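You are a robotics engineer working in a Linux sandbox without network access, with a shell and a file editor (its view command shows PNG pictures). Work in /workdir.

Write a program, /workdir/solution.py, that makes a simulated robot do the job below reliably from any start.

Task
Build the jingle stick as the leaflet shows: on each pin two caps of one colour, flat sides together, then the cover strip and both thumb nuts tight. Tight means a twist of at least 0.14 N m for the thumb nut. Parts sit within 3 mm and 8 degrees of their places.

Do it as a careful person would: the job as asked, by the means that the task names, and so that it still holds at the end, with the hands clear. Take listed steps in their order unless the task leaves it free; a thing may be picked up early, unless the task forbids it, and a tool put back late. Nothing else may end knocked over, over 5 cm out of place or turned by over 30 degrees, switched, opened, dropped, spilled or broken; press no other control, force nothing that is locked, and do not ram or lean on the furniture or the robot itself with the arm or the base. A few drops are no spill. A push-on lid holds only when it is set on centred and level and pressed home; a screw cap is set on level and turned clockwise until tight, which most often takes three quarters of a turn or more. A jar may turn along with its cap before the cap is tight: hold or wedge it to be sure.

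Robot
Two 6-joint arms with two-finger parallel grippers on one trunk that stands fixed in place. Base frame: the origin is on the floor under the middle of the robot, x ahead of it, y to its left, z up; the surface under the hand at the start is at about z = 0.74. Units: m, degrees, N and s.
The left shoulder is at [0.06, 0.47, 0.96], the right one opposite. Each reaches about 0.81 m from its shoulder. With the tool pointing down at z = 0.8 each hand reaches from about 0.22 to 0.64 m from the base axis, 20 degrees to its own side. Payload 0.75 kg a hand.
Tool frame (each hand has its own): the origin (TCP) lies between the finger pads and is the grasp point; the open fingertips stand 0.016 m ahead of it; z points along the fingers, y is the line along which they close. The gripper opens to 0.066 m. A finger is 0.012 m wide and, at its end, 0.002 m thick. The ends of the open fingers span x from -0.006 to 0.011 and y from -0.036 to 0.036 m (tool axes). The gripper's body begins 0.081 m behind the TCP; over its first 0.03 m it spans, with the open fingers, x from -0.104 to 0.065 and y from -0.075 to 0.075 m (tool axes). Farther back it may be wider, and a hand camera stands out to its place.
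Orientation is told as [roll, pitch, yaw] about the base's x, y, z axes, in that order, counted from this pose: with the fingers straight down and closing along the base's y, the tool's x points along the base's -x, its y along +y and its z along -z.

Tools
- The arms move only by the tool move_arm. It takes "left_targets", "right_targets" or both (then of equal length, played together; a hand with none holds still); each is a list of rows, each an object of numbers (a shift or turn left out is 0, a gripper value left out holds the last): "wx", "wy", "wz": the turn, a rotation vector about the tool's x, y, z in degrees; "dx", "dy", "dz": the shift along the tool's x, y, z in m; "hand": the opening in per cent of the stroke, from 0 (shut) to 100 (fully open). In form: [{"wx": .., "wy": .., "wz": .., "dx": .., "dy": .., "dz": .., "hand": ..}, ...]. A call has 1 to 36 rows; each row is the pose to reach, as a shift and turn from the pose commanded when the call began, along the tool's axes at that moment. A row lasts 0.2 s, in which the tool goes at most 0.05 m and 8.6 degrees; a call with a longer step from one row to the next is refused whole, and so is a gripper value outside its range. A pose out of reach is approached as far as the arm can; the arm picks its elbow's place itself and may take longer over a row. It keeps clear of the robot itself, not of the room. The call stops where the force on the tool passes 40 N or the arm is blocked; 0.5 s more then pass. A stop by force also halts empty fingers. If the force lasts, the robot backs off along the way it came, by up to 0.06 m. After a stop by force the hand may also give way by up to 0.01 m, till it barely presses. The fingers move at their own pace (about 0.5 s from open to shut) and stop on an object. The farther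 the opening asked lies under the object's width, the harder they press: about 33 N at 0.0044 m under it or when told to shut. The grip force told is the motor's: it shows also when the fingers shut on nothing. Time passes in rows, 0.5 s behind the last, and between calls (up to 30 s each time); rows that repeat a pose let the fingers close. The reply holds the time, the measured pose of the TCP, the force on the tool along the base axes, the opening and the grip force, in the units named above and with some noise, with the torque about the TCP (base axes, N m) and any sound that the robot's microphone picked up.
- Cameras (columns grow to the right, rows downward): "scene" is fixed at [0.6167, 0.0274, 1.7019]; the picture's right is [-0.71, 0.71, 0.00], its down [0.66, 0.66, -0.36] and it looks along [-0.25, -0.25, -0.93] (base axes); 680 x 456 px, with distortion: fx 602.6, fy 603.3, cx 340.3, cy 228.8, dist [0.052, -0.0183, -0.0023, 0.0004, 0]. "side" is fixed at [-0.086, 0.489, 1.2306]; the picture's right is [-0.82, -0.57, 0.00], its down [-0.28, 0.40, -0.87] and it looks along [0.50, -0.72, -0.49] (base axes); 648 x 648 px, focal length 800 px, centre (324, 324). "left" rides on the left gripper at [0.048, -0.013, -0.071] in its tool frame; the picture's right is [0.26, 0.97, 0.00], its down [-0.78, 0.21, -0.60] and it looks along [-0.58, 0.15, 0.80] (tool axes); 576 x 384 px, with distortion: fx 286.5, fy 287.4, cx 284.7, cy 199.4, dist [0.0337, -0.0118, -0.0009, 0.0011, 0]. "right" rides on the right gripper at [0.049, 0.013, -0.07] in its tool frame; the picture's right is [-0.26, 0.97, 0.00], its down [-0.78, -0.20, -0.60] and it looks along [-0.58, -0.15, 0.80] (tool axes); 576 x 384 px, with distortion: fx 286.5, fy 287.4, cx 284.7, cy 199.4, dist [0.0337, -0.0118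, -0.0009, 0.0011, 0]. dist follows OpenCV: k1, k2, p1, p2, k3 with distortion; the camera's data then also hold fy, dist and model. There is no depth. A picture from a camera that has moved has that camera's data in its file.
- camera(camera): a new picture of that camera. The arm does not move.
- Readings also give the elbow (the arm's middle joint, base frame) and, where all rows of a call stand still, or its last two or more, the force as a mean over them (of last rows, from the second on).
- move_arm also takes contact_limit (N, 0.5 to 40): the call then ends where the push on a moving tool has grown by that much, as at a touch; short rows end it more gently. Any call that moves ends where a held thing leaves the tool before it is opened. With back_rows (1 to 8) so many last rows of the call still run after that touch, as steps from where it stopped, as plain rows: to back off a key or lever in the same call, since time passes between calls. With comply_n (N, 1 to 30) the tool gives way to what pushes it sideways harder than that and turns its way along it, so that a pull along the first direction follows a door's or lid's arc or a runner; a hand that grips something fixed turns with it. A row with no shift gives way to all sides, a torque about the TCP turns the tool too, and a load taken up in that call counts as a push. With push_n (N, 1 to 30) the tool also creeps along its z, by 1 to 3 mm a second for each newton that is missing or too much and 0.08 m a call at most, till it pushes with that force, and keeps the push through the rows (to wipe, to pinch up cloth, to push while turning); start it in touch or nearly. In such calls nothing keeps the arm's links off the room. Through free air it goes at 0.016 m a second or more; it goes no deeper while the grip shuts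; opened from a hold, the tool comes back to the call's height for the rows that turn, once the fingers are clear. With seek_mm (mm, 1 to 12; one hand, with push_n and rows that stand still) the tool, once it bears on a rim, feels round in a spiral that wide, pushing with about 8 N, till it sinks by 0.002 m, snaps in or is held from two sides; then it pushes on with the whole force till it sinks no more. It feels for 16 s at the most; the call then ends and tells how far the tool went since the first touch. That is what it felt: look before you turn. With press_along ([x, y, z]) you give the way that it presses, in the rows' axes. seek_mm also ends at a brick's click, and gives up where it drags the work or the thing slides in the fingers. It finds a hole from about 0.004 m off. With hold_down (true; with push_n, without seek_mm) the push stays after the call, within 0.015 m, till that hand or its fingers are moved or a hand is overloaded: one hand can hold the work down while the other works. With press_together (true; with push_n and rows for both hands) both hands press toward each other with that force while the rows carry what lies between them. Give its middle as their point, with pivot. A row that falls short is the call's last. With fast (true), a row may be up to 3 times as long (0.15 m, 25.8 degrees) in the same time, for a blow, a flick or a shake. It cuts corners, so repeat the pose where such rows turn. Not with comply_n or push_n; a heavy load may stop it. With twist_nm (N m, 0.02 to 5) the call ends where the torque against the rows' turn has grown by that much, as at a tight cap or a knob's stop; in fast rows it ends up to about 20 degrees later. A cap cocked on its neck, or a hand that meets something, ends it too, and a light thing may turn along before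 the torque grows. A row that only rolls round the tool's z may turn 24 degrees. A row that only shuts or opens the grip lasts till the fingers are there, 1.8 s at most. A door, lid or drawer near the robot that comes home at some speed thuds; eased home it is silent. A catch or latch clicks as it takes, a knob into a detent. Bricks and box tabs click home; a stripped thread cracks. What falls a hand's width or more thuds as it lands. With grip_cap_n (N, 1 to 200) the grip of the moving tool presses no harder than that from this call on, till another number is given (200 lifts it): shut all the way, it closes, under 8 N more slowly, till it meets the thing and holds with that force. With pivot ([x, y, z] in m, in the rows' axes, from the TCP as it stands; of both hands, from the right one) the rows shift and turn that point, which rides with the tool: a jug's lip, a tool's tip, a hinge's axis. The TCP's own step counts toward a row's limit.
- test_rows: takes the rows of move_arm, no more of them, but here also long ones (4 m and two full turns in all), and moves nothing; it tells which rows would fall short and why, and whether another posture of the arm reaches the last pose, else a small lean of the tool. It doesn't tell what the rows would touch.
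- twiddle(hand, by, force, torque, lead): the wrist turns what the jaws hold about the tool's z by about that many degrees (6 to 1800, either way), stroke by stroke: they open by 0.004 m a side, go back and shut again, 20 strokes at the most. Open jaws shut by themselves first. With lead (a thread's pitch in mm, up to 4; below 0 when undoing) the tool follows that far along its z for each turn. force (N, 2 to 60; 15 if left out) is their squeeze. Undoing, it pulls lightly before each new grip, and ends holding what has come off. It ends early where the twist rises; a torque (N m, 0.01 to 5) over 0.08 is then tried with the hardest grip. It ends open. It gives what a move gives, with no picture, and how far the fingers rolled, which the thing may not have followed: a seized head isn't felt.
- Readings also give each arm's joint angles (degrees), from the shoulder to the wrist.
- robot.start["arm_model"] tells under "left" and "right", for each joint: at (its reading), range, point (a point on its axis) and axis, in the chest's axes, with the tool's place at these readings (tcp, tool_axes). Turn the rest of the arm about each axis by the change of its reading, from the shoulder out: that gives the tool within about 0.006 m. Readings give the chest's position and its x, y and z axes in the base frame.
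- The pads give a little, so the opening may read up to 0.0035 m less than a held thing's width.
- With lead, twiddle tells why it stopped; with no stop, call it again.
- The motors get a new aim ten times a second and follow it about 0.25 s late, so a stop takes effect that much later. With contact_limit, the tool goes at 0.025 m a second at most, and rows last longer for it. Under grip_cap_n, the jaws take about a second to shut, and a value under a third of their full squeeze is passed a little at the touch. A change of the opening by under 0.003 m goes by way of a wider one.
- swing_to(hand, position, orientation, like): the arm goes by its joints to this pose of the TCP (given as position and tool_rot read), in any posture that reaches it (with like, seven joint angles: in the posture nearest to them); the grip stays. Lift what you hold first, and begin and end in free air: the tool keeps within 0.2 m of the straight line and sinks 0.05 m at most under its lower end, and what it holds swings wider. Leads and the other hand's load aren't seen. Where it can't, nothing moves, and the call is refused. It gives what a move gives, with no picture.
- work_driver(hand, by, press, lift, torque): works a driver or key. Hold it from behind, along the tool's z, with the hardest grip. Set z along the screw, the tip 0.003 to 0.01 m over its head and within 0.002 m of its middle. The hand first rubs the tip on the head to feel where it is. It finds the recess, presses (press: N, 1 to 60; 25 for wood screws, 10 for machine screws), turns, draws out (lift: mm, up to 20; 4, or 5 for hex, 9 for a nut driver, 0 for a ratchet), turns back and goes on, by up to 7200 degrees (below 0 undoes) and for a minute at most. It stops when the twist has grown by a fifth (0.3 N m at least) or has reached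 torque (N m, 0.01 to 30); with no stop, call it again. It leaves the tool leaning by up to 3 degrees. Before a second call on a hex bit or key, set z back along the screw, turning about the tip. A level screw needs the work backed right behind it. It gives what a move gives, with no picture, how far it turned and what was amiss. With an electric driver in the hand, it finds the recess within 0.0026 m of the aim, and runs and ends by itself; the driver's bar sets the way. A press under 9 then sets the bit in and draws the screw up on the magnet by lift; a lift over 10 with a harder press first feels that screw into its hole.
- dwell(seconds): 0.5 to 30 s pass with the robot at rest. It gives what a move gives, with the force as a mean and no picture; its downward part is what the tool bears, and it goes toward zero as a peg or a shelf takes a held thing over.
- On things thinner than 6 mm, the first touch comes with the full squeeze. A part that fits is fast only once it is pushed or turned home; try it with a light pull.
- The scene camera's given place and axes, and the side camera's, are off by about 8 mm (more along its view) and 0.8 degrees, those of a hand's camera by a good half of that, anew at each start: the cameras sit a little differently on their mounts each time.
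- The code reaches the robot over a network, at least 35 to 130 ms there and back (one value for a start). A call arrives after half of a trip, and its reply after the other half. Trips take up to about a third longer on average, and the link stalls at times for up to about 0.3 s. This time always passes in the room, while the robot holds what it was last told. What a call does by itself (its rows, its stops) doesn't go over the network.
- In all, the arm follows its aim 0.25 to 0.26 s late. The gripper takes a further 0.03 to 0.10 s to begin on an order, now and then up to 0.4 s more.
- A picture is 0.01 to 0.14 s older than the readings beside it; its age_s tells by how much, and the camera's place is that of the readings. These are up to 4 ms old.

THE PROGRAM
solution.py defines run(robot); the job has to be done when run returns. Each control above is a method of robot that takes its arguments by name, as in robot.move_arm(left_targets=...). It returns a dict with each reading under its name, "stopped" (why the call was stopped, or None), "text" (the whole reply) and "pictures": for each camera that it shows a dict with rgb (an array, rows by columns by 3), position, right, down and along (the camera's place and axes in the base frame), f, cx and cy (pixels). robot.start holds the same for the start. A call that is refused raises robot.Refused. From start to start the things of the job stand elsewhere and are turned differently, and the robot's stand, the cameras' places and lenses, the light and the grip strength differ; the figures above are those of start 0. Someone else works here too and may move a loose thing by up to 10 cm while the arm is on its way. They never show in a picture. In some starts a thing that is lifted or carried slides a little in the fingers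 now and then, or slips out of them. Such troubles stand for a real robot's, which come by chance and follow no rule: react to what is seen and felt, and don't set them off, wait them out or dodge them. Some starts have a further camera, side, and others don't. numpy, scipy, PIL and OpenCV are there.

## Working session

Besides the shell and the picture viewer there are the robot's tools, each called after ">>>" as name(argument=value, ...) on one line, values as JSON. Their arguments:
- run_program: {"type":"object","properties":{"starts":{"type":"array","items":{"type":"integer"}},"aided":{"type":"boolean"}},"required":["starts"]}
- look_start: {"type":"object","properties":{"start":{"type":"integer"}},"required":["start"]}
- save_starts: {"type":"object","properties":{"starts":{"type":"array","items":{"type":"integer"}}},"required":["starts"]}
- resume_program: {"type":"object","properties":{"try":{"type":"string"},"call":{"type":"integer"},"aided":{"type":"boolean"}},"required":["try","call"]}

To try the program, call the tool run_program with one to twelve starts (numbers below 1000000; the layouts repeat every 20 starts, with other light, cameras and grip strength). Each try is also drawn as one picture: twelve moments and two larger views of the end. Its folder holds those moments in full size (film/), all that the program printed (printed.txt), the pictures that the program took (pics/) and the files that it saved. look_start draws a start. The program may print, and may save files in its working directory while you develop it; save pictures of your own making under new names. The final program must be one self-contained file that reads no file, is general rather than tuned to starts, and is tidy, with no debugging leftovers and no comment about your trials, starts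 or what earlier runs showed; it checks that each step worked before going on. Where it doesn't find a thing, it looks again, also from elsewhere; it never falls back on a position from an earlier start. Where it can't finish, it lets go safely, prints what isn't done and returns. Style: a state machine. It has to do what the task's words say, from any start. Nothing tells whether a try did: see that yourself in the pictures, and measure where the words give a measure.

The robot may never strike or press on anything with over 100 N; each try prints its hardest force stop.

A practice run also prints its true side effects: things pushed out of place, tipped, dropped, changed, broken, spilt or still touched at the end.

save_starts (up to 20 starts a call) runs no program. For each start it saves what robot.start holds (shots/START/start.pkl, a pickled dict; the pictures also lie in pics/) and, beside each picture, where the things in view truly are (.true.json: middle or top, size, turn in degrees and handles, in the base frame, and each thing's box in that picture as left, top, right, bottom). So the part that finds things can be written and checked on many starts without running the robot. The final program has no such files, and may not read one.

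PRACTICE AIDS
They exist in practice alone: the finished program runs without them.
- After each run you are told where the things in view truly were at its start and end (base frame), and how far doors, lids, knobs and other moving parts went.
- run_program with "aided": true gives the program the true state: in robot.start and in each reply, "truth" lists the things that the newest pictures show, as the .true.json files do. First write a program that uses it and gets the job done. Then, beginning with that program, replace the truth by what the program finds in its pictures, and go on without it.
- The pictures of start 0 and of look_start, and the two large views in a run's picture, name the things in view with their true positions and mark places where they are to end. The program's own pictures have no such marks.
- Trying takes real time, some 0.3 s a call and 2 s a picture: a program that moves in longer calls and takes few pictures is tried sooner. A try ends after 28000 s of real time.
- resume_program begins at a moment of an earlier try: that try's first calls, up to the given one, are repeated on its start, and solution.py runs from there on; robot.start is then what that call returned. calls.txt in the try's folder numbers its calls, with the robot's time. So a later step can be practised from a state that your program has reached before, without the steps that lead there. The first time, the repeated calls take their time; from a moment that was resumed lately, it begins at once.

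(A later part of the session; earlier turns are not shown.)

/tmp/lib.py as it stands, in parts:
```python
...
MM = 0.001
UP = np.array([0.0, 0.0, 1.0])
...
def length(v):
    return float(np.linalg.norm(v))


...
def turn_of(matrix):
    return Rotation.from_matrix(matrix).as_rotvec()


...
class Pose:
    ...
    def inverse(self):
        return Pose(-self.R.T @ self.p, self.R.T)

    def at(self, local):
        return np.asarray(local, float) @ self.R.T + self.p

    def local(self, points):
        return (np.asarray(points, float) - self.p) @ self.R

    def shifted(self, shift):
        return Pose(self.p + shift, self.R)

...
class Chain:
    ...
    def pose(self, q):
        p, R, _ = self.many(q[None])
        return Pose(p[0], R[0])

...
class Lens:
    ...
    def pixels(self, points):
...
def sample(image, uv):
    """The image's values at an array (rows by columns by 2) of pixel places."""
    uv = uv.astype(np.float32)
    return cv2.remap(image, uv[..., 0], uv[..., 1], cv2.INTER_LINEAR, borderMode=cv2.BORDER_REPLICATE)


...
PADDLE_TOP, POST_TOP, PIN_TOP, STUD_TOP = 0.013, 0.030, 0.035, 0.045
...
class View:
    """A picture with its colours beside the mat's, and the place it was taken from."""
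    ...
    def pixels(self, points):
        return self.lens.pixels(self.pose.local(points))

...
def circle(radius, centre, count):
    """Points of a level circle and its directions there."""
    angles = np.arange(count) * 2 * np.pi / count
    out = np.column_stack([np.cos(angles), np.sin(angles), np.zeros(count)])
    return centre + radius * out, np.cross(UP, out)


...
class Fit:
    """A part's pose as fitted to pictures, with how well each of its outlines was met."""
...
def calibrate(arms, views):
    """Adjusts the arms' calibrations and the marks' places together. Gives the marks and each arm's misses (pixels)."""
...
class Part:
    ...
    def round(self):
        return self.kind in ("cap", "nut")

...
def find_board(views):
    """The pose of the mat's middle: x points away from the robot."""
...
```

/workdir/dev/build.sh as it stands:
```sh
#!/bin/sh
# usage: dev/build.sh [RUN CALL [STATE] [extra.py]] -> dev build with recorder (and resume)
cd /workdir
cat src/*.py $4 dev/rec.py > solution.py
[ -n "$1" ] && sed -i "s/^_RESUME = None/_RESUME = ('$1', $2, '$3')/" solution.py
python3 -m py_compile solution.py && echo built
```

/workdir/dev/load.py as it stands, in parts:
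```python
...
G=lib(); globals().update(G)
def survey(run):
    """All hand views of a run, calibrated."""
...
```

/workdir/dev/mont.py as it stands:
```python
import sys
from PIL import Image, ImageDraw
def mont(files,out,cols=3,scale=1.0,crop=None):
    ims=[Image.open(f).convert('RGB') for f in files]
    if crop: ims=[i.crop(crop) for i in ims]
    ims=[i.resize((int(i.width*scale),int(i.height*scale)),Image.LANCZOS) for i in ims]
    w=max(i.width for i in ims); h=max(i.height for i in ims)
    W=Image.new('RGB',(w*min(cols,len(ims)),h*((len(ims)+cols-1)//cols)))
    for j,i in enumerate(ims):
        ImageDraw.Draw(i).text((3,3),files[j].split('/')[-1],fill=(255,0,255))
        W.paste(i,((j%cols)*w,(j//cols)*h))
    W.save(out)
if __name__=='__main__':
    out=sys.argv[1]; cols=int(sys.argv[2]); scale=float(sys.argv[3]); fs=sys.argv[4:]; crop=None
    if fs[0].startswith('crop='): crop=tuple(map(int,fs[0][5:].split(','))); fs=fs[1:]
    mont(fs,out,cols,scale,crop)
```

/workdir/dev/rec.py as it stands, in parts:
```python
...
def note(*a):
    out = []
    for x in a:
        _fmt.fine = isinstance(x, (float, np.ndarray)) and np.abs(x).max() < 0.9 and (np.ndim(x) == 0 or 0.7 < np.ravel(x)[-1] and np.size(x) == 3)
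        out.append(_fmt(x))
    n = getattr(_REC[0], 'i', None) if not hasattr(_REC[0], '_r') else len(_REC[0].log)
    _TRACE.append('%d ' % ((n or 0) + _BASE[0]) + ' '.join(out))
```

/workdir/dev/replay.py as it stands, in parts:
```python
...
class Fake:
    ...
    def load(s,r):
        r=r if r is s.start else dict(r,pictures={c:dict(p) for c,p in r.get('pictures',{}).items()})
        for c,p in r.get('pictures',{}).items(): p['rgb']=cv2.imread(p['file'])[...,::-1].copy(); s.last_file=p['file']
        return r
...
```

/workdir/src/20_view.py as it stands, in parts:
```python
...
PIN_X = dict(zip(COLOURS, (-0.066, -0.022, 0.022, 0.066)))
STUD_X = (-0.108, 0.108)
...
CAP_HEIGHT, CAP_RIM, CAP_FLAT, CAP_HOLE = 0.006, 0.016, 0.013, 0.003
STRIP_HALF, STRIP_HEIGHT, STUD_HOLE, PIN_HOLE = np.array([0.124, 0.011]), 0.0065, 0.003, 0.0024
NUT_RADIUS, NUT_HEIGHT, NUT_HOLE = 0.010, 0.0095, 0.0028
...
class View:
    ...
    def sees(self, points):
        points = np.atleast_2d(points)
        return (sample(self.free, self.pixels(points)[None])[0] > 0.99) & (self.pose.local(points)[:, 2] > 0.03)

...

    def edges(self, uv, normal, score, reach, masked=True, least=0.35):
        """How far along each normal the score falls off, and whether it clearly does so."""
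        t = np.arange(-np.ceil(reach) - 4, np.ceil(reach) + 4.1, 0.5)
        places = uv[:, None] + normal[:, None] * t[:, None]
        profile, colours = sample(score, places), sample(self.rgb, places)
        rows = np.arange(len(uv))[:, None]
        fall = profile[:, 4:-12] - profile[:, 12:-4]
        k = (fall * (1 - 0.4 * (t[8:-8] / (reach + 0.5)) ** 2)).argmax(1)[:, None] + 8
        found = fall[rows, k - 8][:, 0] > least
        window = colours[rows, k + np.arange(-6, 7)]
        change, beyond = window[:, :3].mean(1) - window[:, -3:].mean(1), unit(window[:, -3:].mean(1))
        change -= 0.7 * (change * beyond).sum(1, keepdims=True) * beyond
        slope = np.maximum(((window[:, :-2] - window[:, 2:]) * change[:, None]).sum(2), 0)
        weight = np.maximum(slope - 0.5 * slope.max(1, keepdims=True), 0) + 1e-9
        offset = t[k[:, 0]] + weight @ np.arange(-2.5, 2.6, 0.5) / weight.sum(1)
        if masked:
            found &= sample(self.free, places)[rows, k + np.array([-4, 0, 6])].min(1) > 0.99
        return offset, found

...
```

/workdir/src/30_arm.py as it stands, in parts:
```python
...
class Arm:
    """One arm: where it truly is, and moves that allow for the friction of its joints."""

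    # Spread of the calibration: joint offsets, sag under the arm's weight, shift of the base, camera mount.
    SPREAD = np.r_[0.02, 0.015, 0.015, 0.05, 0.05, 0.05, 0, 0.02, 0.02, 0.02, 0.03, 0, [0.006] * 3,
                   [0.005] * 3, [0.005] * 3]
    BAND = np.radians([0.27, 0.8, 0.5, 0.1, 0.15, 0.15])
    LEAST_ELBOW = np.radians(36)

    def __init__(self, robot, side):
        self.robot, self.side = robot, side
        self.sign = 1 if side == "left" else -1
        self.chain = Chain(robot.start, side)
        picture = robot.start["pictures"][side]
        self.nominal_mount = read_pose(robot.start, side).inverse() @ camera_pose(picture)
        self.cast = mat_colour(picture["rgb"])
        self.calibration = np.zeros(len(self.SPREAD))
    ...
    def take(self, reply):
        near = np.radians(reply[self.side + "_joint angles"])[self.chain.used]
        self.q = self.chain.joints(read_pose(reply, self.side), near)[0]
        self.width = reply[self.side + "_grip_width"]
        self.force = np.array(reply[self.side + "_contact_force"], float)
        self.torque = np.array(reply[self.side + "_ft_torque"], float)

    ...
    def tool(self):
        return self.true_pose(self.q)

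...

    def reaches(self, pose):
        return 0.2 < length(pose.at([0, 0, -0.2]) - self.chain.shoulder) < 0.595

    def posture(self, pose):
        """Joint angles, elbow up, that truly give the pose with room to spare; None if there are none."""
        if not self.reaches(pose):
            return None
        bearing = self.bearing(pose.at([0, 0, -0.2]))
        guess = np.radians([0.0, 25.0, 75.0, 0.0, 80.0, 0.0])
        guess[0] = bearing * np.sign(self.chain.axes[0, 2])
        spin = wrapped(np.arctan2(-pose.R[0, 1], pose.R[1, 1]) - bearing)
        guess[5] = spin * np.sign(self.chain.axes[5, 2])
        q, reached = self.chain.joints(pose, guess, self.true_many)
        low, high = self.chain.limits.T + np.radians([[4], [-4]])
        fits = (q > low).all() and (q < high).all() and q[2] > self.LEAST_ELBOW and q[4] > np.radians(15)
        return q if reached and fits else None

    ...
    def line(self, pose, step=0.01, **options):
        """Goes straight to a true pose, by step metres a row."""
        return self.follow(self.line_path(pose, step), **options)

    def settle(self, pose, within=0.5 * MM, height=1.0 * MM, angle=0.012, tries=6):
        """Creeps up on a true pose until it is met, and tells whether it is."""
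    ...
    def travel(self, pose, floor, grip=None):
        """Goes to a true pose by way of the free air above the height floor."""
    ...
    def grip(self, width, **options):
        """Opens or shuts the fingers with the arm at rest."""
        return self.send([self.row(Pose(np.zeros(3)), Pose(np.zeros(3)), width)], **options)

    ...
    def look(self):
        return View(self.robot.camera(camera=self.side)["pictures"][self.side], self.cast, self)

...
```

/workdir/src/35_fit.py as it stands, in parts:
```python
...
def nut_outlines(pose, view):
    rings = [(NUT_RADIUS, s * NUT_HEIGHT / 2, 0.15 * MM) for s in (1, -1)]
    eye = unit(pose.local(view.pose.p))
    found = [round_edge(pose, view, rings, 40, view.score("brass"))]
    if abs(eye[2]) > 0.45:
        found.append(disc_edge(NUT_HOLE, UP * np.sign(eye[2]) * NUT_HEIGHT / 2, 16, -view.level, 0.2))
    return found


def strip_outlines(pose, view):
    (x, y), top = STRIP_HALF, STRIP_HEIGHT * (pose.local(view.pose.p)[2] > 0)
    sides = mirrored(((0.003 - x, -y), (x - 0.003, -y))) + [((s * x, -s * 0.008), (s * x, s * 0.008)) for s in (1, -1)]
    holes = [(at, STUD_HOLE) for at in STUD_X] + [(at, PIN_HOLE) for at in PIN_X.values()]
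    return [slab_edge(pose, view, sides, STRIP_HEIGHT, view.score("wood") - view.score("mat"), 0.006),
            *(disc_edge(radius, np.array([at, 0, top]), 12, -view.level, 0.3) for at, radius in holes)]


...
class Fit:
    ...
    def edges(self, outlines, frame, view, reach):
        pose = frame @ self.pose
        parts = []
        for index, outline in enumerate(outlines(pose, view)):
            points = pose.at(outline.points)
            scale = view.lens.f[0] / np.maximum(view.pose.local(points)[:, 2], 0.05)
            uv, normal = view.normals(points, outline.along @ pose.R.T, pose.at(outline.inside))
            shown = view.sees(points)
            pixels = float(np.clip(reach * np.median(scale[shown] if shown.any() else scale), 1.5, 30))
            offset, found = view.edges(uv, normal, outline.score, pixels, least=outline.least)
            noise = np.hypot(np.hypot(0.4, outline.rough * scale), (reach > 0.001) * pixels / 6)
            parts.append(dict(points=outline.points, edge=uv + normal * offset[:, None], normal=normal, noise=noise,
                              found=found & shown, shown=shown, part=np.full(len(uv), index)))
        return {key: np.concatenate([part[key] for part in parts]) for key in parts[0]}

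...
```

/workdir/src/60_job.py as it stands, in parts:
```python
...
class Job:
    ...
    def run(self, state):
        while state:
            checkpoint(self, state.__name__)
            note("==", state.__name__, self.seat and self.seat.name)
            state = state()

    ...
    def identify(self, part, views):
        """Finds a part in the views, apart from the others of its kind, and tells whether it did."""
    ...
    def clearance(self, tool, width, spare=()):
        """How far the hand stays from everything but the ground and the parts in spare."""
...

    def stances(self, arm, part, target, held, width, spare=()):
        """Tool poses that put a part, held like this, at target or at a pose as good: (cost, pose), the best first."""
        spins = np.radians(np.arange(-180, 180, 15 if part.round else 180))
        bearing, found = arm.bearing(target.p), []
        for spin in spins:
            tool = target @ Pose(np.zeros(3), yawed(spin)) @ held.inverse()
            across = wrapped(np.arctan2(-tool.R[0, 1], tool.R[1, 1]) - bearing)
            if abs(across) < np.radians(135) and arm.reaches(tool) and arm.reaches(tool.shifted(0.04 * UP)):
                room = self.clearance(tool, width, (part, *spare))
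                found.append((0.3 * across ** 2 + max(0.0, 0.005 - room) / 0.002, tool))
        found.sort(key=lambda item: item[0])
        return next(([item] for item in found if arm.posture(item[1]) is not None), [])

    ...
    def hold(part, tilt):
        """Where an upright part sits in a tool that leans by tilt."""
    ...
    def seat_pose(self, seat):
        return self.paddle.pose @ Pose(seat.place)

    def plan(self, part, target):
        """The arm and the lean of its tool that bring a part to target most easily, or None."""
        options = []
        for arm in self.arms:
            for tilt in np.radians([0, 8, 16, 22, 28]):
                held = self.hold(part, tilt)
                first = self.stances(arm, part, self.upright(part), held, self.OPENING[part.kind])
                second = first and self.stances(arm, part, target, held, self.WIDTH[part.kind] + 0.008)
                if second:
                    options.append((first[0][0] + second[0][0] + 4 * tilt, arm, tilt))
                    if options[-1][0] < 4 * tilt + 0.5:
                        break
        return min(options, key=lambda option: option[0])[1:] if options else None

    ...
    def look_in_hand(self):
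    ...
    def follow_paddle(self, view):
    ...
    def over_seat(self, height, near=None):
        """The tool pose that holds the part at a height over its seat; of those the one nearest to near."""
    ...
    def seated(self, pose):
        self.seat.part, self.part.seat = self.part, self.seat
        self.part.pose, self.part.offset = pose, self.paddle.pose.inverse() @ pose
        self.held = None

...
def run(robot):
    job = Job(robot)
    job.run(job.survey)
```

>>> run_program(starts=[3])

```text
start 3: the program crashed; ended at 140 s after 93 calls; force stops 0; side effects: jingle high0 is still touched; picture: runs/008_start3/film.png
truly, at the start (base frame, m): jingle paddle middle [0.385, -0.041, 0.772], turned -93.0 degrees; blue jingle cap middle [0.312, 0.205, 0.76], turned 87.0 degrees; blue jingle cap middle [0.361, -0.314, 0.76], turned 87.0 degrees; yellow jingle cap middle [0.39, 0.271, 0.76], turned 87.0 degrees; yellow jingle cap middle [0.292, -0.185, 0.76], turned 87.0 degrees; green jingle cap middle [0.289, -0.25, 0.76], turned 87.0 degrees; green jingle cap middle [0.315, 0.274, 0.76], turned 87.0 degrees; red jingle cap middle [0.286, -0.315, 0.76], turned 87.0 degrees; red jingle cap middle [0.387, 0.201, 0.76], turned 87.0 degrees; cover strip middle [0.298, 0.02, 0.76], turned -93.0 degrees; thumb nut middle [0.462, 0.089, 0.754], turned -59.0 degrees; thumb nut middle [0.291, -0.411, 0.745], turned 123.0 degrees; jingle stick project board middle [0.341, -0.012, 0.751], turned -93.0 degrees; jingle stick leaflet middle [0.644, -0.105, 0.873], turned -87.0 degrees
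truly, at the end (base frame, m): jingle paddle middle [0.385, -0.041, 0.772], turned -93.0 degrees; blue jingle cap middle [0.391, 0.082, 0.766], turned 41.0 degrees; blue jingle cap middle [0.361, -0.316, 0.799], turned 87.0 degrees; yellow jingle cap middle [0.39, 0.271, 0.76], turned 87.0 degrees; yellow jingle cap middle [0.292, -0.185, 0.76], turned 87.0 degrees; green jingle cap middle [0.289, -0.25, 0.76], turned 87.0 degrees; green jingle cap middle [0.315, 0.274, 0.76], turned 87.0 degrees; red jingle cap middle [0.286, -0.315, 0.76], turned 87.0 degrees; red jingle cap middle [0.387, 0.201, 0.76], turned 87.0 degrees; cover strip middle [0.298, 0.02, 0.76], turned -93.0 degrees; thumb nut middle [0.462, 0.089, 0.754], turned -59.0 degrees; thumb nut middle [0.291, -0.411, 0.745], turned 123.0 degrees; shirt basket middle [0.55, -0.525, 0.765], turned -180.0 degrees; teal t-shirt middle [0.559, -0.528, 0.776], its own corners (two of the hem, then the upper outer ends) [[0.555, -0.449, 0.745], [0.563, -0.521, 0.745], [0.461, -0.577, 0.745], [0.636, -0.473, 0.745]], the middle of its top edge [0.536, -0.612, 0.749], 20% lying open; jingle stick project board middle [0.341, -0.012, 0.751], turned -93.0 degrees; jingle stick leaflet middle [0.644, -0.105, 0.873], turned -87.0 degrees
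Traceback (most recent call last):
  File "solution.py", line 1477, in run
    _real_run(rec)
    ~~~~~~~~~^^^^^
  File "solution.py", line 1437, in run
    job.run(job.survey)
    ~~~~~~~^^^^^^^^^^^^
  File "solution.py", line 1172, in run
    state = state()
  File "solution.py", line 1404, in place_cap
    arm.travel(self.over_seat(clear + 0.016), self.FLOOR)
               ~~~~~~~~~~~~~~^^^^^^^^^^^^^^^
  File "solution.py", line 1389, in over_seat
    tool = self.stances(self.arm, part, target, held, self.WIDTH[part.kind] + 0.008)[0][1]
           ~~~~~~~~~~~~~~~~~~~~~~~~~~~~~~~~~~~~~~~~~~~~~~~~~~~~~~~~~~~~~~~~~~~~~~~~~^^^
IndexError: list index out of range
```

```bash
cd /workdir; r=$(ls -d runs/* | tail -1); echo $r; cut -c1-170 $r/trace.txt | head -90
```

```text
runs/008_start3
0 == survey None
55 calibration {'left': (72, 0.19), 'right': (85, 0.24)}
55 paddle [0.3877 0.0176 0.7485] [-0.00 -0.00 1.00] -1.62
55 blue cap [0.3111 0.2058 0.7601] [-0.01 0.02 1.00] 0.0001
55 blue cap [0.3615 -0.3115 0.7613] [0.01 0.03 -1.00] -0.0001
55 yellow cap [0.3891 0.2724 0.7600] [-0.03 -0.02 1.00] -0.0003
55 yellow cap [0.2928 -0.1841 0.7592] [-0.01 0.00 -1.00] 0.0000
55 green cap [0.3142 0.2758 0.7593] [-0.05 -0.01 -1.00] -0.0003
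55 green cap [0.2897 -0.2484 0.7611] [0.01 0.02 1.00] -0.0001
55 red cap [0.3860 0.2024 0.7595] [-0.09 0.05 -1.00] 0.0021
55 red cap [0.2868 -0.3133 0.7608] [-0.01 0.04 1.00] 0.0002
55 strip [0.2974 0.0215 0.7571] [0.00 -0.00 1.00] -1.62
55 nut [0.4622 0.0911 0.7531] [-0.05 -0.02 1.00] -0.0006
55 nut [0.2915 -0.4102 0.7455] [0.01 0.11 0.99] -0.0008
55 == choose None
55 plan left 0
55 == pick the lower blue cap
57 measure blue cap [0.3104 0.2066 0.7614] moved [-0.70 0.76 1.33] [-0.00 0.02 1.00] 1 14.2
59 measure blue cap [0.3105 0.2064 0.7611] moved [0.15 -0.19 -0.36] [-0.02 0.01 1.00] 1 43.0
66 grasp miss [0.60 -0.60 0.06]
67 width 0.0304
69 in hand [1.29 -0.07 7.95] slid [0.63 -0.49 -0.70] [0.62 -0.85 0.01] [50 20] [55 20] 0.0304
69 == place_cap the lower blue cap
71 in hand [0.87 0.64 8.16] slid [-0.42 0.71 0.21] [0.27 0.90 -0.00] [6 4] [57 20] 0.0307
71 paddle moved [-0.28 -0.67 1.60] 0.0057 [87 28 1 0 9 19 20] [91 35 8 0 9 20 20] [0.04 0.20 0.18]
72 STOPPED move_arm stopped in row 1 (left hand): the held thing left the tool; the commanded pose is now the measured one
73 in hand [1.24 -0.04 25.3] slid [0.36 -0.67 17.1] [5.59 -10.9 0.32] [30 0] [37 0] 0
73 paddle moved [-0.07 0.38 -0.06] 0.1932 [32 0 0 0 0 0 0] [51 9 0 0 7 4 0] [0.20 4.00 0.60]
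74 above miss [0.56 0.29 -0.82]
75 down miss [0.28 0.54 2.79]
76 in hand [-1.07 -1.35 33.6] slid [-2.31 -1.32 8.31] [1.92 -21.2 0.23] [37 0] [38 6] 0
79 seated [1.85 0.76 -0.36] 15.9 [65 9] [65 20]
79 paddle moved [0.61 -0.02 0.06] -0.1769 [103 13 2 19 19 20] [106 15 8 20 20 20] [0.04 0.18 0.25]
79 == choose the lower blue cap
79 plan right 16
79 == pick the upper blue cap
82 measure blue cap [0.3618 -0.3121 0.7600] moved [0.34 -0.56 -1.30] [0.02 -0.01 -1.00] 1 34.4
84 measure blue cap [0.3610 -0.3118 0.7608] moved [-0.7879 0.2298 0.8754] [0.02 -0.01 -1.00] 1 80.0
90 grasp miss [0.81 0.13 0.22]
91 width 0.0306
93 in hand [2.41 0.10 12.2] slid [0.67 0.06 -0.30] [-0.33 -2.19 0.09] [47 20] [53 20] 0.0306
93 == place_cap the upper blue cap
```

```bash
cd /workdir && r=runs/008_start3; ls $r/pics | grep png | tail -14 | tr '\n' ' '; sed -n 66,76p $r/calls.txt | cut -c1-200; python3 dev/mont.py v/a.png 3 0.8 $(ls $r/pics/*.png | tail -11 | head -9)
```

```text
060_left.png 062_left.png 065_left.png 067_left.png 070_left.png 072_left.png 084_left.png 086_left.png 088_left.png 092_left.png 095_left.png 099_right.png 101_right.png 112_right.png 66 104.6 s move_arm
67 105.5 s move_arm
68 107.5 s move_arm
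69 107.6 s camera
70 110.5 s move_arm
71 110.5 s camera
72 111.6 s move_arm
73 111.7 s camera
74 113.4 s move_arm
75 115.0 s move_arm
76 115.1 s camera
```

View /workdir/v/a.png

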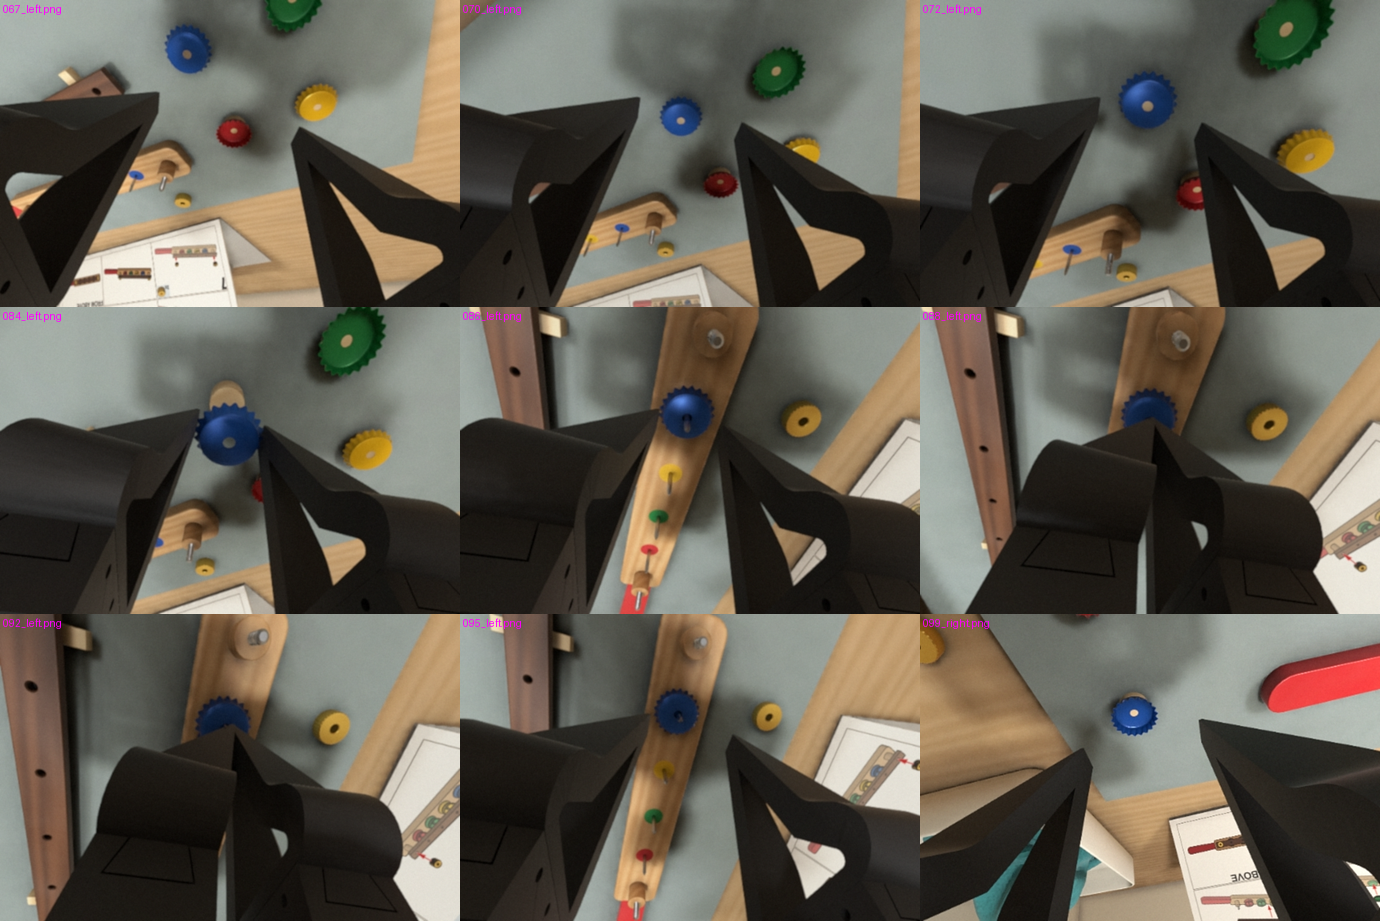

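```bash
cd /workdir && python3 - <<'E'
import pickle
st,log=pickle.load(open('runs/008_start3/log.pkl','rb'))
for i in range(65,73):
    n,k,r=log[i]
    rows=k.get('left_targets')
    print(i+1,n,rows and len(rows),rows and [x.get('hand') for x in rows[-1:]],{a:r.get(a) for a in ('time','left_grip_width','left_finger_force','left_contact_force','stopped')},[ (p.get('age_s')) for p in r['pictures'].values()])
print(log[69][2]['text']); print(log[71][2]['text'])
E
```

```text
66 move_arm 4 [None] {'time': 104.6, 'left_grip_width': 0.048, 'left_finger_force': 0.0, 'left_contact_force': [0.0, -0.6, 1.6], 'stopped': None} []
67 move_arm 1 [0.0] {'time': 105.5, 'left_grip_width': 0.0304, 'left_finger_force': 28.1, 'left_contact_force': [-0.1, -1.2, 6.2], 'stopped': None} []
68 move_arm 7 [None] {'time': 107.5, 'left_grip_width': 0.0304, 'left_finger_force': 27.5, 'left_contact_force': [-0.7, -0.7, -3.9], 'stopped': None} []
69 camera None None {'time': None, 'left_grip_width': None, 'left_finger_force': None, 'left_contact_force': None, 'stopped': None} [0.026]
70 move_arm 11 [None] {'time': 110.5, 'left_grip_width': 0.0307, 'left_finger_force': 0.1, 'left_contact_force': [-0.1, 1.7, 2.1], 'stopped': None} []
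71 camera None None {'time': None, 'left_grip_width': None, 'left_finger_force': None, 'left_contact_force': None, 'stopped': None} [0.046]
72 move_arm 1 [None] {'time': 111.6, 'left_grip_width': 0.0, 'left_finger_force': 22.0, 'left_contact_force': [-1.3, 0.5, 0.4], 'stopped': 'stopped in row 1 (left hand): the held thing left the tool; the commanded pose is now the measured one'} []
73 camera None None {'time': None, 'left_grip_width': None, 'left_finger_force': None, 'left_contact_force': None, 'stopped': None} [0.045]
time: 110.5
left_position: [0.3904, 0.0813, 0.8063]
left_tool_rot: [0.7, 1.6, -94.9]
left_contact_force: [-0.1, 1.7, 2.1]
left_ft_torque: [0.01, 0.02, -0.04]
left_grip_width: 0.0307
left_finger_force: 0.1
left_joint angles: [50.2, 42.1, 0.0, 75.0, -1.8, 63.5, -43.9]
left_elbow: [0.217, 0.281, 1.143]
right_position: [0.347, -0.5092, 1.0134]
right_tool_rot: [-1.7, 0.0, -2.9]
right_contact_force: [0.0, 0.1, -0.1]
right_ft_torque: [-0.02, -0.01, -0.03]
right_grip_width: 0.066
right_finger_force: 0.1
right_joint angles: [-6.6, -12.4, 0.0, 112.5, -1.8, 79.8, -3.4]
right_elbow: [0.0538, -0.469, 1.2658]
left joints allow a turn about the tool's z of: [130.0, -210.0]
chest position: [0.0001, 0.0, 0.96]
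chest axes: [[1.0, 0.0, 0.0], [0.0, 1.0, 0.0], [0.0, 0.0, 1.0]]
time: 111.6
left_position: [0.3891, 0.0815, 0.8009]
left_tool_rot: [1.0, 0.9, -94.8]
left_contact_force: [-1.3, 0.5, 0.4]
left_ft_torque: [-0.05, -0.03, 0.0]
left_grip_width: 0.0
left_finger_force: 22.0
left_joint angles: [50.3, 42.0, 0.0, 76.3, -1.5, 61.6, -43.8]
left_elbow: [0.2169, 0.2821, 1.1429]
right_position: [0.3471, -0.5092, 1.0134]
right_tool_rot: [-1.7, 0.0, -2.9]
right_contact_force: [1.3, -0.4, 0.0]
right_ft_torque: [0.0, 0.08, -0.05]
right_grip_width: 0.066
right_finger_force: 0.1
right_joint angles: [-6.6, -12.4, 0.0, 112.5, -1.8, 79.8, -3.4]
right_elbow: [0.0538, -0.469, 1.2658]
left joints allow a turn about the tool's z of: [130.0, -220.0]
chest position: [0.0001, 0.0, 0.96]
chest axes: [[1.0, 0.0, 0.0], [0.0, 1.0, 0.0], [0.0, 0.0, 1.0]]
stopped in row 1 (left hand): the held thing left the tool; the commanded pose is now the measured one
```

```bash
cd /workdir && cat > dev/x_strip.py <<'E'


def _x(self):
    self.seats = self.seats[8:]
    return self.choose
Job.x = _x
def _place_strip(self):
    arm = self.arm
    clear = STUD_TOP - POST_TOP
    arm.travel(self.over_seat(clear + 0.014), self.FLOOR - 0.02)
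    self.follow_paddle(self.look_in_hand())
    for off in ((0, 0), (0, 1.5), (1.5, 0), (0, 2.5), (0, 0)):
        arm.line(self.over_seat(clear + 0.004, arm.tool), 0.004)
        self.follow_paddle(self.look_in_hand())
        shift = self.paddle.pose.R @ np.array([*off, 0]) * MM
        above = self.over_seat(clear + 0.0015, arm.tool)
        arm.settle(above.shifted(shift), 0.5 * MM, 1.0 * MM, 0.005, 12)
        rel = lambda: self.seat_pose(self.seat).inverse() @ arm.tool @ self.held
        note('--- offset', off, 'above', rel().p / MM, np.degrees(turn_of(rel().R)))
        for h in (clear - 0.003, clear - 0.008):
            arm.line(self.over_seat(h, arm.tool).shifted(shift), 0.002)
            note('down', h / MM, rel().p / MM, np.degrees(turn_of(rel().R)), arm.force)
        self.follow_paddle(self.look_in_hand())
    arm.line(self.over_seat(0.0, arm.tool), 0.002)
    self.follow_paddle(self.look_in_hand())
    arm.grip(0.034)
    arm.line(arm.tool.shifted(0.05 * UP), 0.006)
    self.seated(self.seat_pose(self.seat))
    self.follow_paddle(arm.look())
    return self.choose
Job.place_strip = _place_strip
E
dev/build.sh 008_start3 55 x dev/x_strip.py
```

```text
built
```

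>>> resume_program(try="008_start3", call=55)

```text
start 3: the program crashed; ended at 95 s after 11 calls; force stops 0; side effects: jingle strip is still touched; picture: runs/009_start3/film.png
truly, at the start (base frame, m): jingle paddle middle [0.385, -0.041, 0.772], turned -93.0 degrees; blue jingle cap middle [0.312, 0.205, 0.76], turned 87.0 degrees; blue jingle cap middle [0.361, -0.314, 0.76], turned 87.0 degrees; yellow jingle cap middle [0.39, 0.271, 0.76], turned 87.0 degrees; yellow jingle cap middle [0.292, -0.185, 0.76], turned 87.0 degrees; green jingle cap middle [0.289, -0.25, 0.76], turned 87.0 degrees; green jingle cap middle [0.315, 0.274, 0.76], turned 87.0 degrees; red jingle cap middle [0.286, -0.315, 0.76], turned 87.0 degrees; red jingle cap middle [0.387, 0.201, 0.76], turned 87.0 degrees; cover strip middle [0.298, 0.02, 0.76], turned -93.0 degrees; thumb nut middle [0.462, 0.089, 0.754], turned -59.0 degrees; thumb nut middle [0.291, -0.411, 0.745], turned 123.0 degrees; jingle stick project board middle [0.341, -0.012, 0.751], turned -93.0 degrees; jingle stick leaflet middle [0.644, -0.105, 0.873], turned -87.0 degrees
truly, at the end (base frame, m): jingle paddle middle [0.385, -0.041, 0.772], turned -93.0 degrees; blue jingle cap middle [0.312, 0.205, 0.76], turned 87.0 degrees; blue jingle cap middle [0.361, -0.314, 0.76], turned 87.0 degrees; yellow jingle cap middle [0.39, 0.271, 0.76], turned 87.0 degrees; yellow jingle cap middle [0.292, -0.185, 0.76], turned 87.0 degrees; green jingle cap middle [0.289, -0.25, 0.76], turned 87.0 degrees; green jingle cap middle [0.315, 0.274, 0.76], turned 87.0 degrees; red jingle cap middle [0.286, -0.315, 0.76], turned 87.0 degrees; red jingle cap middle [0.387, 0.201, 0.76],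 turned 87.0 degrees; cover strip middle [0.297, 0.02, 0.795], turned -92.0 degrees; thumb nut middle [0.462, 0.089, 0.754], turned -59.0 degrees; thumb nut middle [0.291, -0.411, 0.745], turned 123.0 degrees; jingle stick project board middle [0.341, -0.012, 0.751], turned -93.0 degrees; jingle stick leaflet middle [0.644, -0.105, 0.873], turned -87.0 degrees
Traceback (most recent call last):
  File "solution.py", line 1506, in run
    job.run(getattr(job, _RESUME[2] or state))
    ~~~~~~~^^^^^^^^^^^^^^^^^^^^^^^^^^^^^^^^^^^
  File "solution.py", line 1172, in run
    state = state()
  File "solution.py", line 1447, in _place_strip
    arm.travel(self.over_seat(clear + 0.014), self.FLOOR - 0.02)
    ~~~~~~~~~~^^^^^^^^^^^^^^^^^^^^^^^^^^^^^^^^^^^^^^^^^^^^^^^^^^
  File "solution.py", line 581, in travel
    raise Setback("a place is out of reach")
<run_path>.Setback: a place is out of reach
```

```bash
cd /workdir && r=$(ls -d runs/* | tail -1); echo $r; cut -c1-170 $r/trace.txt | head -90
```

```text
runs/009_start3
55 == _x the lower blue cap
55 == choose the lower blue cap
55 plan right 0
55 == pick the cover strip
58 measure strip [0.2972 0.0210 0.7567] moved [-0.19 -0.44 -0.43] [-0.00 0.00 1.00] 0.94 94.1
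60 measure strip [0.2972 0.0210 0.7567] moved [0.03 0.00 -0.00] [-0.00 0.00 1.00] 0.8899 261.2
63 grasp miss [0.59 0.58 0.56]
64 width 0.0209
66 in hand [0.25 -0.20 15.4] slid [-2.80 0.17 -0.17] [0.02 -0.48 -0.12] [52 12 0 12 12 0 0] [57 12 0 12 12 12 0] 0.0209
66 == _place_strip the cover strip
```

```bash
cd /workdir && r=runs/009_start3; ls $r/pics | grep png | tr '\n' ' '; python3 dev/mont.py v/a.png 2 1.1 $(ls $r/pics/*.png | tail -4)
```

```text
068_left.png 072_right.png 075_right.png 082_right.png 
```

View /workdir/v/a.png

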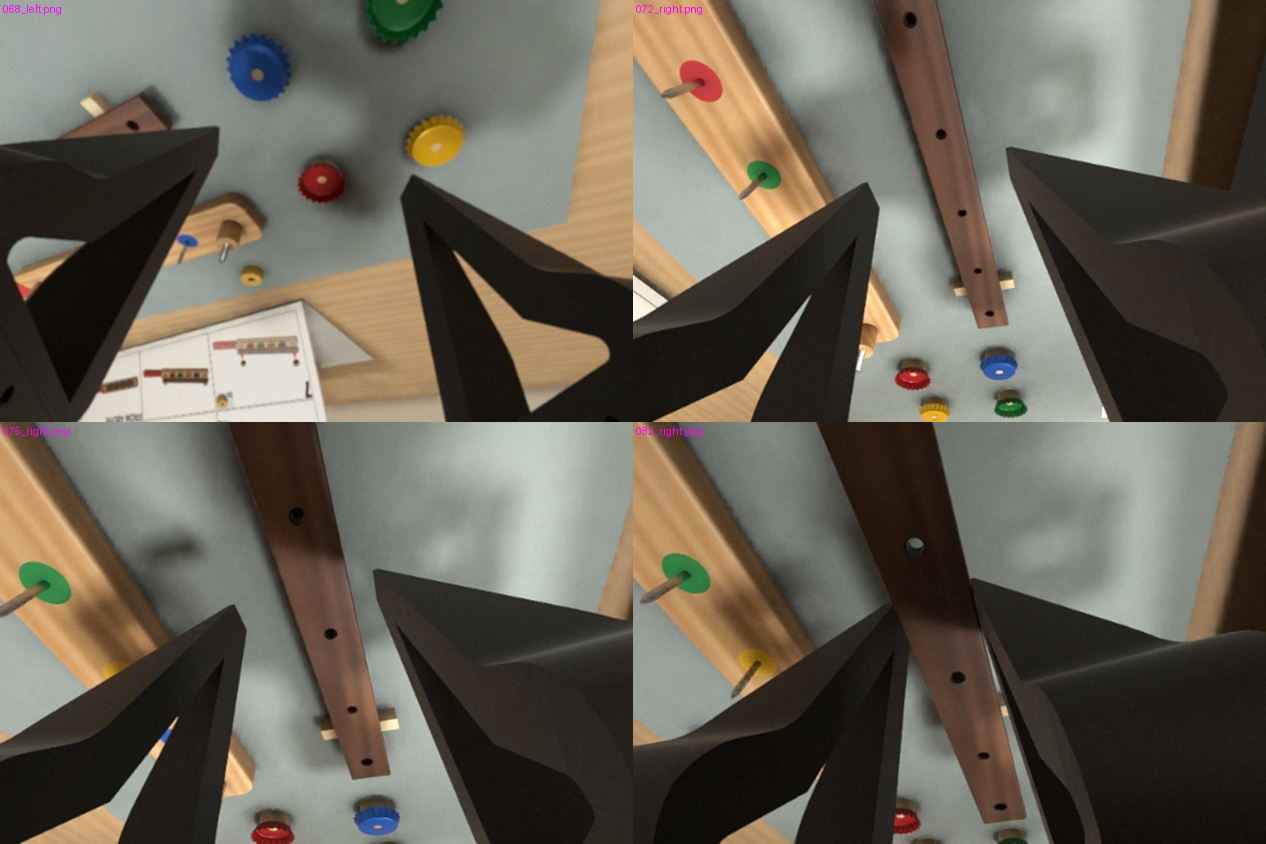

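```bash
cd /workdir && cat >> dev/load.py <<'E'
import pickle as _pk
class _U(_pk.Unpickler):
    def persistent_load(s,k): return None if k=='robot' else G[k]
G['checkpoint']=lambda *a:None
def job_at(run,call):
    return _U(open(f'/workdir/runs/{run}/cp/{call}.pkl','rb')).load()[0]
def view_at(run,call,job):
    """The view taken by call number `call` of a run."""
    f=Fake('/workdir/runs/'+run); base=eval(open(f'/workdir/runs/{run}/resume.txt').read()); base=base[1] if base else 0
    arms={a.side:a for a in job.arms}
    for n,k,r in f.log[:call-base]:
        if n!='camera' and 'refused' not in r:
            for a in job.arms: a.take(r)
    n,k,r=f.log[call-base-1]; assert n=='camera',n
    r=f.load(r); a=arms[k['camera']]; v=View(r['pictures'][a.side],a.cast,a); v.raw=r['pictures'][a.side]['rgb']; v.file=f.last_file
    return v
def overlay(view,fits=(),s=2,gain=1.0,frame=None):
    im=cv2.resize(np.clip(view.raw*gain,0,255).astype(np.uint8),None,fx=s,fy=s,interpolation=cv2.INTER_CUBIC)
    cs,_=cv2.findContours(cv2.resize((view.free>0.5).astype(np.uint8),None,fx=s,fy=s,interpolation=0),cv2.RETR_LIST,cv2.CHAIN_APPROX_NONE)
    cv2.drawContours(im,cs,-1,(0,255,255),1)
    for F in fits:
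        e=F.sightings[-1]; uv=view.pixels(((frame@F.pose) if frame else F.pose).at(e['points']))
        for p,ok,sh,m,n in zip(uv,e['found'],e['shown'],e['miss'],e['noise']):
            if sh: cv2.circle(im,tuple(np.round(((p+.5)*s-.5)*16).astype(int)),18,(0,255,0) if ok and abs(m)<2.5*n else (255,0,255),-1,cv2.LINE_AA,4)
    return im
def save(im,f='/workdir/v/a.png'): cv2.imwrite(f,im[...,::-1])
E
cat > dev/t3.py <<'E'
from load import *
job=job_at('009_start3',66); v=view_at('009_start3',66,job)
for x in (0,0.003):
    F=Fit(strip_outlines,job.held.shifted([x,0,0]),[v],(0.004, 0.002, 0.004, 0.05, 0.2, 0.05),0.004,[v.tool]); print(F.pose.p*1e3,np.degrees(turn_of(F.pose.R@Job.hold(job.strip,0).R.T)),F.error*1e3,F.met,F.cost)
save(overlay(v,[F],2,1.6,v.tool))
E
python3 dev/t3.py
```

```text
[ 0.24 -0.2  15.44] [ -0.68  -0.23 179.93] [0.19 0.04 0.2  9.23 1.23 0.5 ] [array([52., 12.,  0., 12., 12.,  0.,  0.])] 200.39354993453517
[ 0.24 -0.2  15.44] [ -0.68  -0.22 179.93] [0.19 0.04 0.2  9.24 1.23 0.5 ] [array([52., 12.,  0., 12., 12.,  0.,  0.])] 200.55141635333013
```

View /workdir/v/a.png

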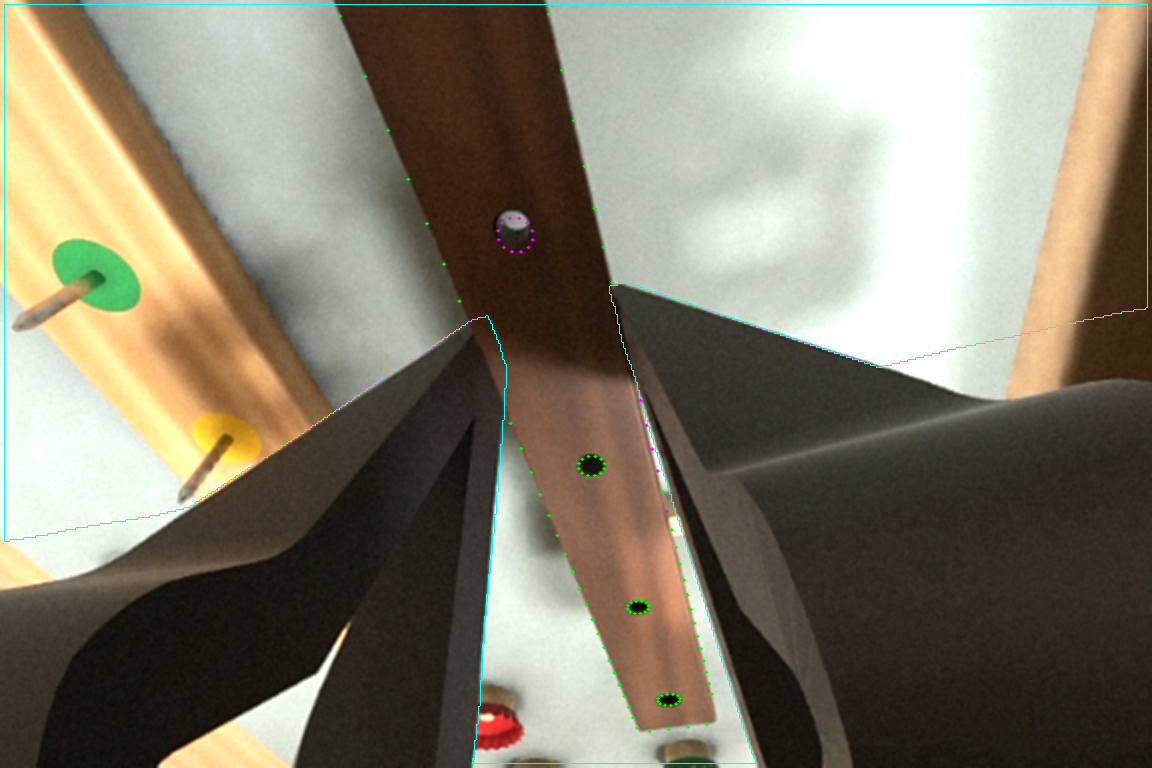

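```bash
cd /workdir && python3 - <<'E'
s=open('src/20_view.py').read()
s=s.replace('''        """How far along each normal the score falls off, and whether it clearly does so."""''','''        """How far along each normal the score falls off, and whether it clearly does so. Without a score, the points
        ring a hole, and whatever differs from the colour round it counts as inside."""''')
s=s.replace('''        profile, colours = sample(score, places), sample(self.rgb, places)
''','''        colours = sample(self.rgb, places)
        if score is None:
            logs = np.log(colours)
            logs -= np.median(logs[:, -5:].reshape(-1, 3), axis=0)
            level = logs.mean(2)
            profile = np.minimum(np.abs(level) + 1.5 * np.linalg.norm(logs - level[..., None], axis=2), 0.7)
        else:
            profile = sample(score, places)
''')
s=s.replace("def edges(self, uv, normal, score, reach, masked=True, least=0.35):","def edges(self, uv, normal, score, reach, least):")
s=s.replace('''        if masked:
            found &= sample(self.free, places)[rows, k + np.array([-4, 0, 6])].min(1) > 0.99
''','''        found &= sample(self.free, places)[rows, k + np.array([-4, 0, 6])].min(1) > 0.99
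''')
open('src/20_view.py','w').write(s)
s=open('src/35_fit.py').read()
s=s.replace("16, -view.level, 0.2)","16, None, 0.2)").replace("12, -view.level, 0.3)","12, None, 0.2)").replace("pixels, least=outline.least)","pixels, outline.least)")
open('src/35_fit.py','w').write(s)
E
python3 dev/t3.py; cat > dev/an13.py <<'E'
from load import *
for run in sys.argv[1:]:
    f,arms,views=survey(run); calibrate(list(arms.values()),views)
    job=Job(f); job.arms=list(arms.values()); job.board=find_board(views)
    for part in [job.paddle]+job.loose: job.identify(part,views)
    for part in job.loose[8:]:
        vs=[v for v in views if length(v.pose.p-part.pose.p)<(0.24 if part.kind=='strip' else 0.3) and v.sees(part.pose.at([[x,0,0] for x in np.linspace(-.12,.12,9)*(part.kind=='strip')])).mean()>0.5]
        if len(vs)<2: continue
        F=Fit(part.outlines,part.pose,vs,(0.002,0.002,0.002,0.002,0.002,0.02)); grp={}
        for v,e in zip(vs,F.sightings):
            sc=v.lens.f[0]/v.pose.local(F.pose.at(e['points']))[:,2]
            m0=((v.pixels(F.pose.at(e['points']))-e['edge'])*e['normal']).sum(1)
            for p,m,ok,pt,k in zip(e['points'],m0,e['found'],e['part'],sc):
                if not ok: continue
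                if part.kind=='nut': key=(int(pt),bool(p[2]>0))
                elif pt==0: key=(0,bool(p[2]>0),'end' if abs(p[0])>0.1235 else 'side')
                else:
                    c=(list(STUD_X)+list(PIN_X.values()))[pt-1]; d=(p[0]-c)*np.sign(c)
                    key=(1,abs(c),'out' if d>0.0015 else 'in' if d<-0.0015 else 'lat')
                grp.setdefault(key,[]).append(-m/k*1e3)
        print(run,part,len(vs),F.pose.p*1e3,' '.join('%s:%.2f(%d)'%(k,np.median(grp[k]),len(grp[k])) for k in sorted(grp)))
E
python3 dev/an13.py runs/006_start3 runs/006_start6 runs/006_start0
```

```text
[ 1.62 -0.03 14.44] [ -0.5   -1.48 179.97] [0.09 0.04 0.15 7.45 1.24 0.46] [array([47., 12.,  0., 12.,  9., 12.,  0.])] 163.02264184096998
[ 1.62 -0.03 14.44] [ -0.49  -1.47 179.97] [0.09 0.04 0.15 7.45 1.24 0.46] [array([47., 12.,  0., 12.,  9., 12.,  0.])] 162.83998951442712
runs/006_start3 strip 2 [297.88  21.6  757.06] (0, False, 'side'):-0.21(69) (0, True, 'end'):-0.37(10) (0, True, 'side'):-0.25(72) (1, 0.022, 'in'):-0.26(12) (1, 0.022, 'lat'):-0.20(24) (1, 0.022, 'out'):-0.26(12) (1, 0.066, 'in'):-0.33(9) (1, 0.066, 'lat'):-0.26(18) (1, 0.066, 'out'):-0.37(9) (1, 0.108, 'in'):-0.16(15) (1, 0.108, 'lat'):-0.09(6) (1, 0.108, 'out'):-0.16(15)
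runs/006_start3 nut 6 [462.23  90.98 752.5 ] (0, False):-0.23(122) (0, True):-0.05(130) (1, True):-0.12(96)
runs/006_start6 strip 9 [ 359.28 -143.47  757.04] (0, False, 'side'):-0.24(174) (0, True, 'end'):-0.24(29) (0, True, 'side'):-0.09(339) (1, 0.022, 'in'):-0.23(51) (1, 0.022, 'lat'):-0.26(99) (1, 0.022, 'out'):-0.27(50) (1, 0.066, 'in'):-0.23(42) (1, 0.066, 'lat'):-0.23(84) (1, 0.066, 'out'):-0.22(42) (1, 0.108, 'in'):-0.15(44) (1, 0.108, 'lat'):-0.07(16) (1, 0.108, 'out'):0.00(40)
runs/006_start6 nut 3 [292.72 -11.52 753.09] (0, False):0.01(53) (0, True):0.12(57) (1, True):-0.05(48)Traceback (most recent call last):
  File "/workdir/dev/an13.py", line 7, in <module>
    vs=[v for v in views if length(v.pose.p-part.pose.p)<(0.24 if part.kind=='strip' else 0.3) and v.sees(part.pose.at([[x,0,0] for x in np.linspace(-.12,.12,9)*(part.kind=='strip')])).mean()>0.5]
                                            ^^^^^^^^^^^
AttributeError: 'NoneType' object has no attribute 'p'
```

```bash
cd /workdir && python3 - <<'E'
s=open('src/20_view.py').read()
s=s.replace("np.array([0.124, 0.011]), 0.0065, 0.003, 0.0024","np.array([0.1238, 0.0109]), 0.0065, 0.0029, 0.0022")
open('src/20_view.py','w').write(s)
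s=open('src/30_arm.py').read()
s=s.replace('''    def reaches(self, pose):
        return 0.2 < length(pose.at([0, 0, -0.2]) - self.chain.shoulder) < 0.595
''','''    def slack(self, pose):
        """How much farther out than this the wrist could go."""
        return self.WRIST_REACH - length(pose.at([0, 0, -0.2]) - self.chain.shoulder)
''').replace("if not self.reaches(pose):","if not 0 < self.slack(pose) < 0.4:").replace("    LEAST_ELBOW = np.radians(36)\n","    LEAST_ELBOW, WRIST_REACH = np.radians(30), 0.615\n")
open('src/30_arm.py','w').write(s)
E
python3 - <<'E'
import sys; sys.path.insert(0,'/workdir/dev')
from load import *
class R: start=pickle.load(open('/workdir/shots/3/start.pkl','rb'))
a=Arm(R,'right'); print(a.chain.shoulder,np.degrees(a.chain.limits).T, a.chain.points)
for q3 in (15,20,25,30,35,40,45,50,60):
    q=np.radians([0,45,q3,0,60,0]); print(q3,[round(length(a.chain.pose(np.radians([0,45,q3,0,j5,0])).at([0,0,-0.2])-a.chain.shoulder),4) for j5 in (50,90)])
E
```

```text
[ 0.06 -0.47  0.96] [[-175. -104.    2. -175. -105. -175.]
 [ 175.   70.  178.  175.  126.  175.]] [[ 0.06 -0.47  0.91]
 [ 0.06 -0.47  0.96]
 [ 0.18 -0.3   1.18]
 [ 0.29 -0.13  1.19]
 [ 0.35 -0.05  1.2 ]
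 [ 0.35 -0.05  1.09]]
15 [0.6053, 0.6054]
20 [0.6039, 0.604]
25 [0.6013, 0.6014]
30 [0.5975, 0.5977]
35 [0.5927, 0.5928]
40 [0.5867, 0.5868]
45 [0.5796, 0.5797]
50 [0.5714, 0.5715]
60 [0.5517, 0.5518]
```

```bash
cd /workdir && python3 - <<'E'
s=open('src/30_arm.py').read()
s=s.replace("np.radians(30), 0.615","np.radians(25), 0.6")
open('src/30_arm.py','w').write(s)
s=open('src/60_job.py').read()
s=s.replace("def stances(self, arm, part, target, held, width, spare=()):","def stances(self, arm, part, target, held, width, margin=0.0):")
s=s.replace('''            if abs(across) < np.radians(135) and arm.reaches(tool) and arm.reaches(tool.shifted(0.04 * UP)):
                room = self.clearance(tool, width, (part, *spare))
                found.append((0.3 * across ** 2 + max(0.0, 0.005 - room) / 0.002, tool))''','''            slack = min(arm.slack(tool), arm.slack(tool.shifted(0.03 * UP)))
            if abs(across) < np.radians(135) and slack > margin:
                room = self.clearance(tool, width, (part,))
                found.append((0.3 * across ** 2 + max(0.0, 0.005 - room) / 0.002 + max(0.0, 0.03 - slack) / 0.04, tool))''')
s=s.replace("held, self.OPENING[part.kind])\n","held, self.OPENING[part.kind], 0.008)\n").replace("held, self.WIDTH[part.kind] + 0.008)\n                if second","held, self.WIDTH[part.kind] + 0.008, 0.012)\n                if second")
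open('src/60_job.py','w').write(s)
E
dev/build.sh 008_start3 55 x dev/x_strip.py
```

```text
built
```

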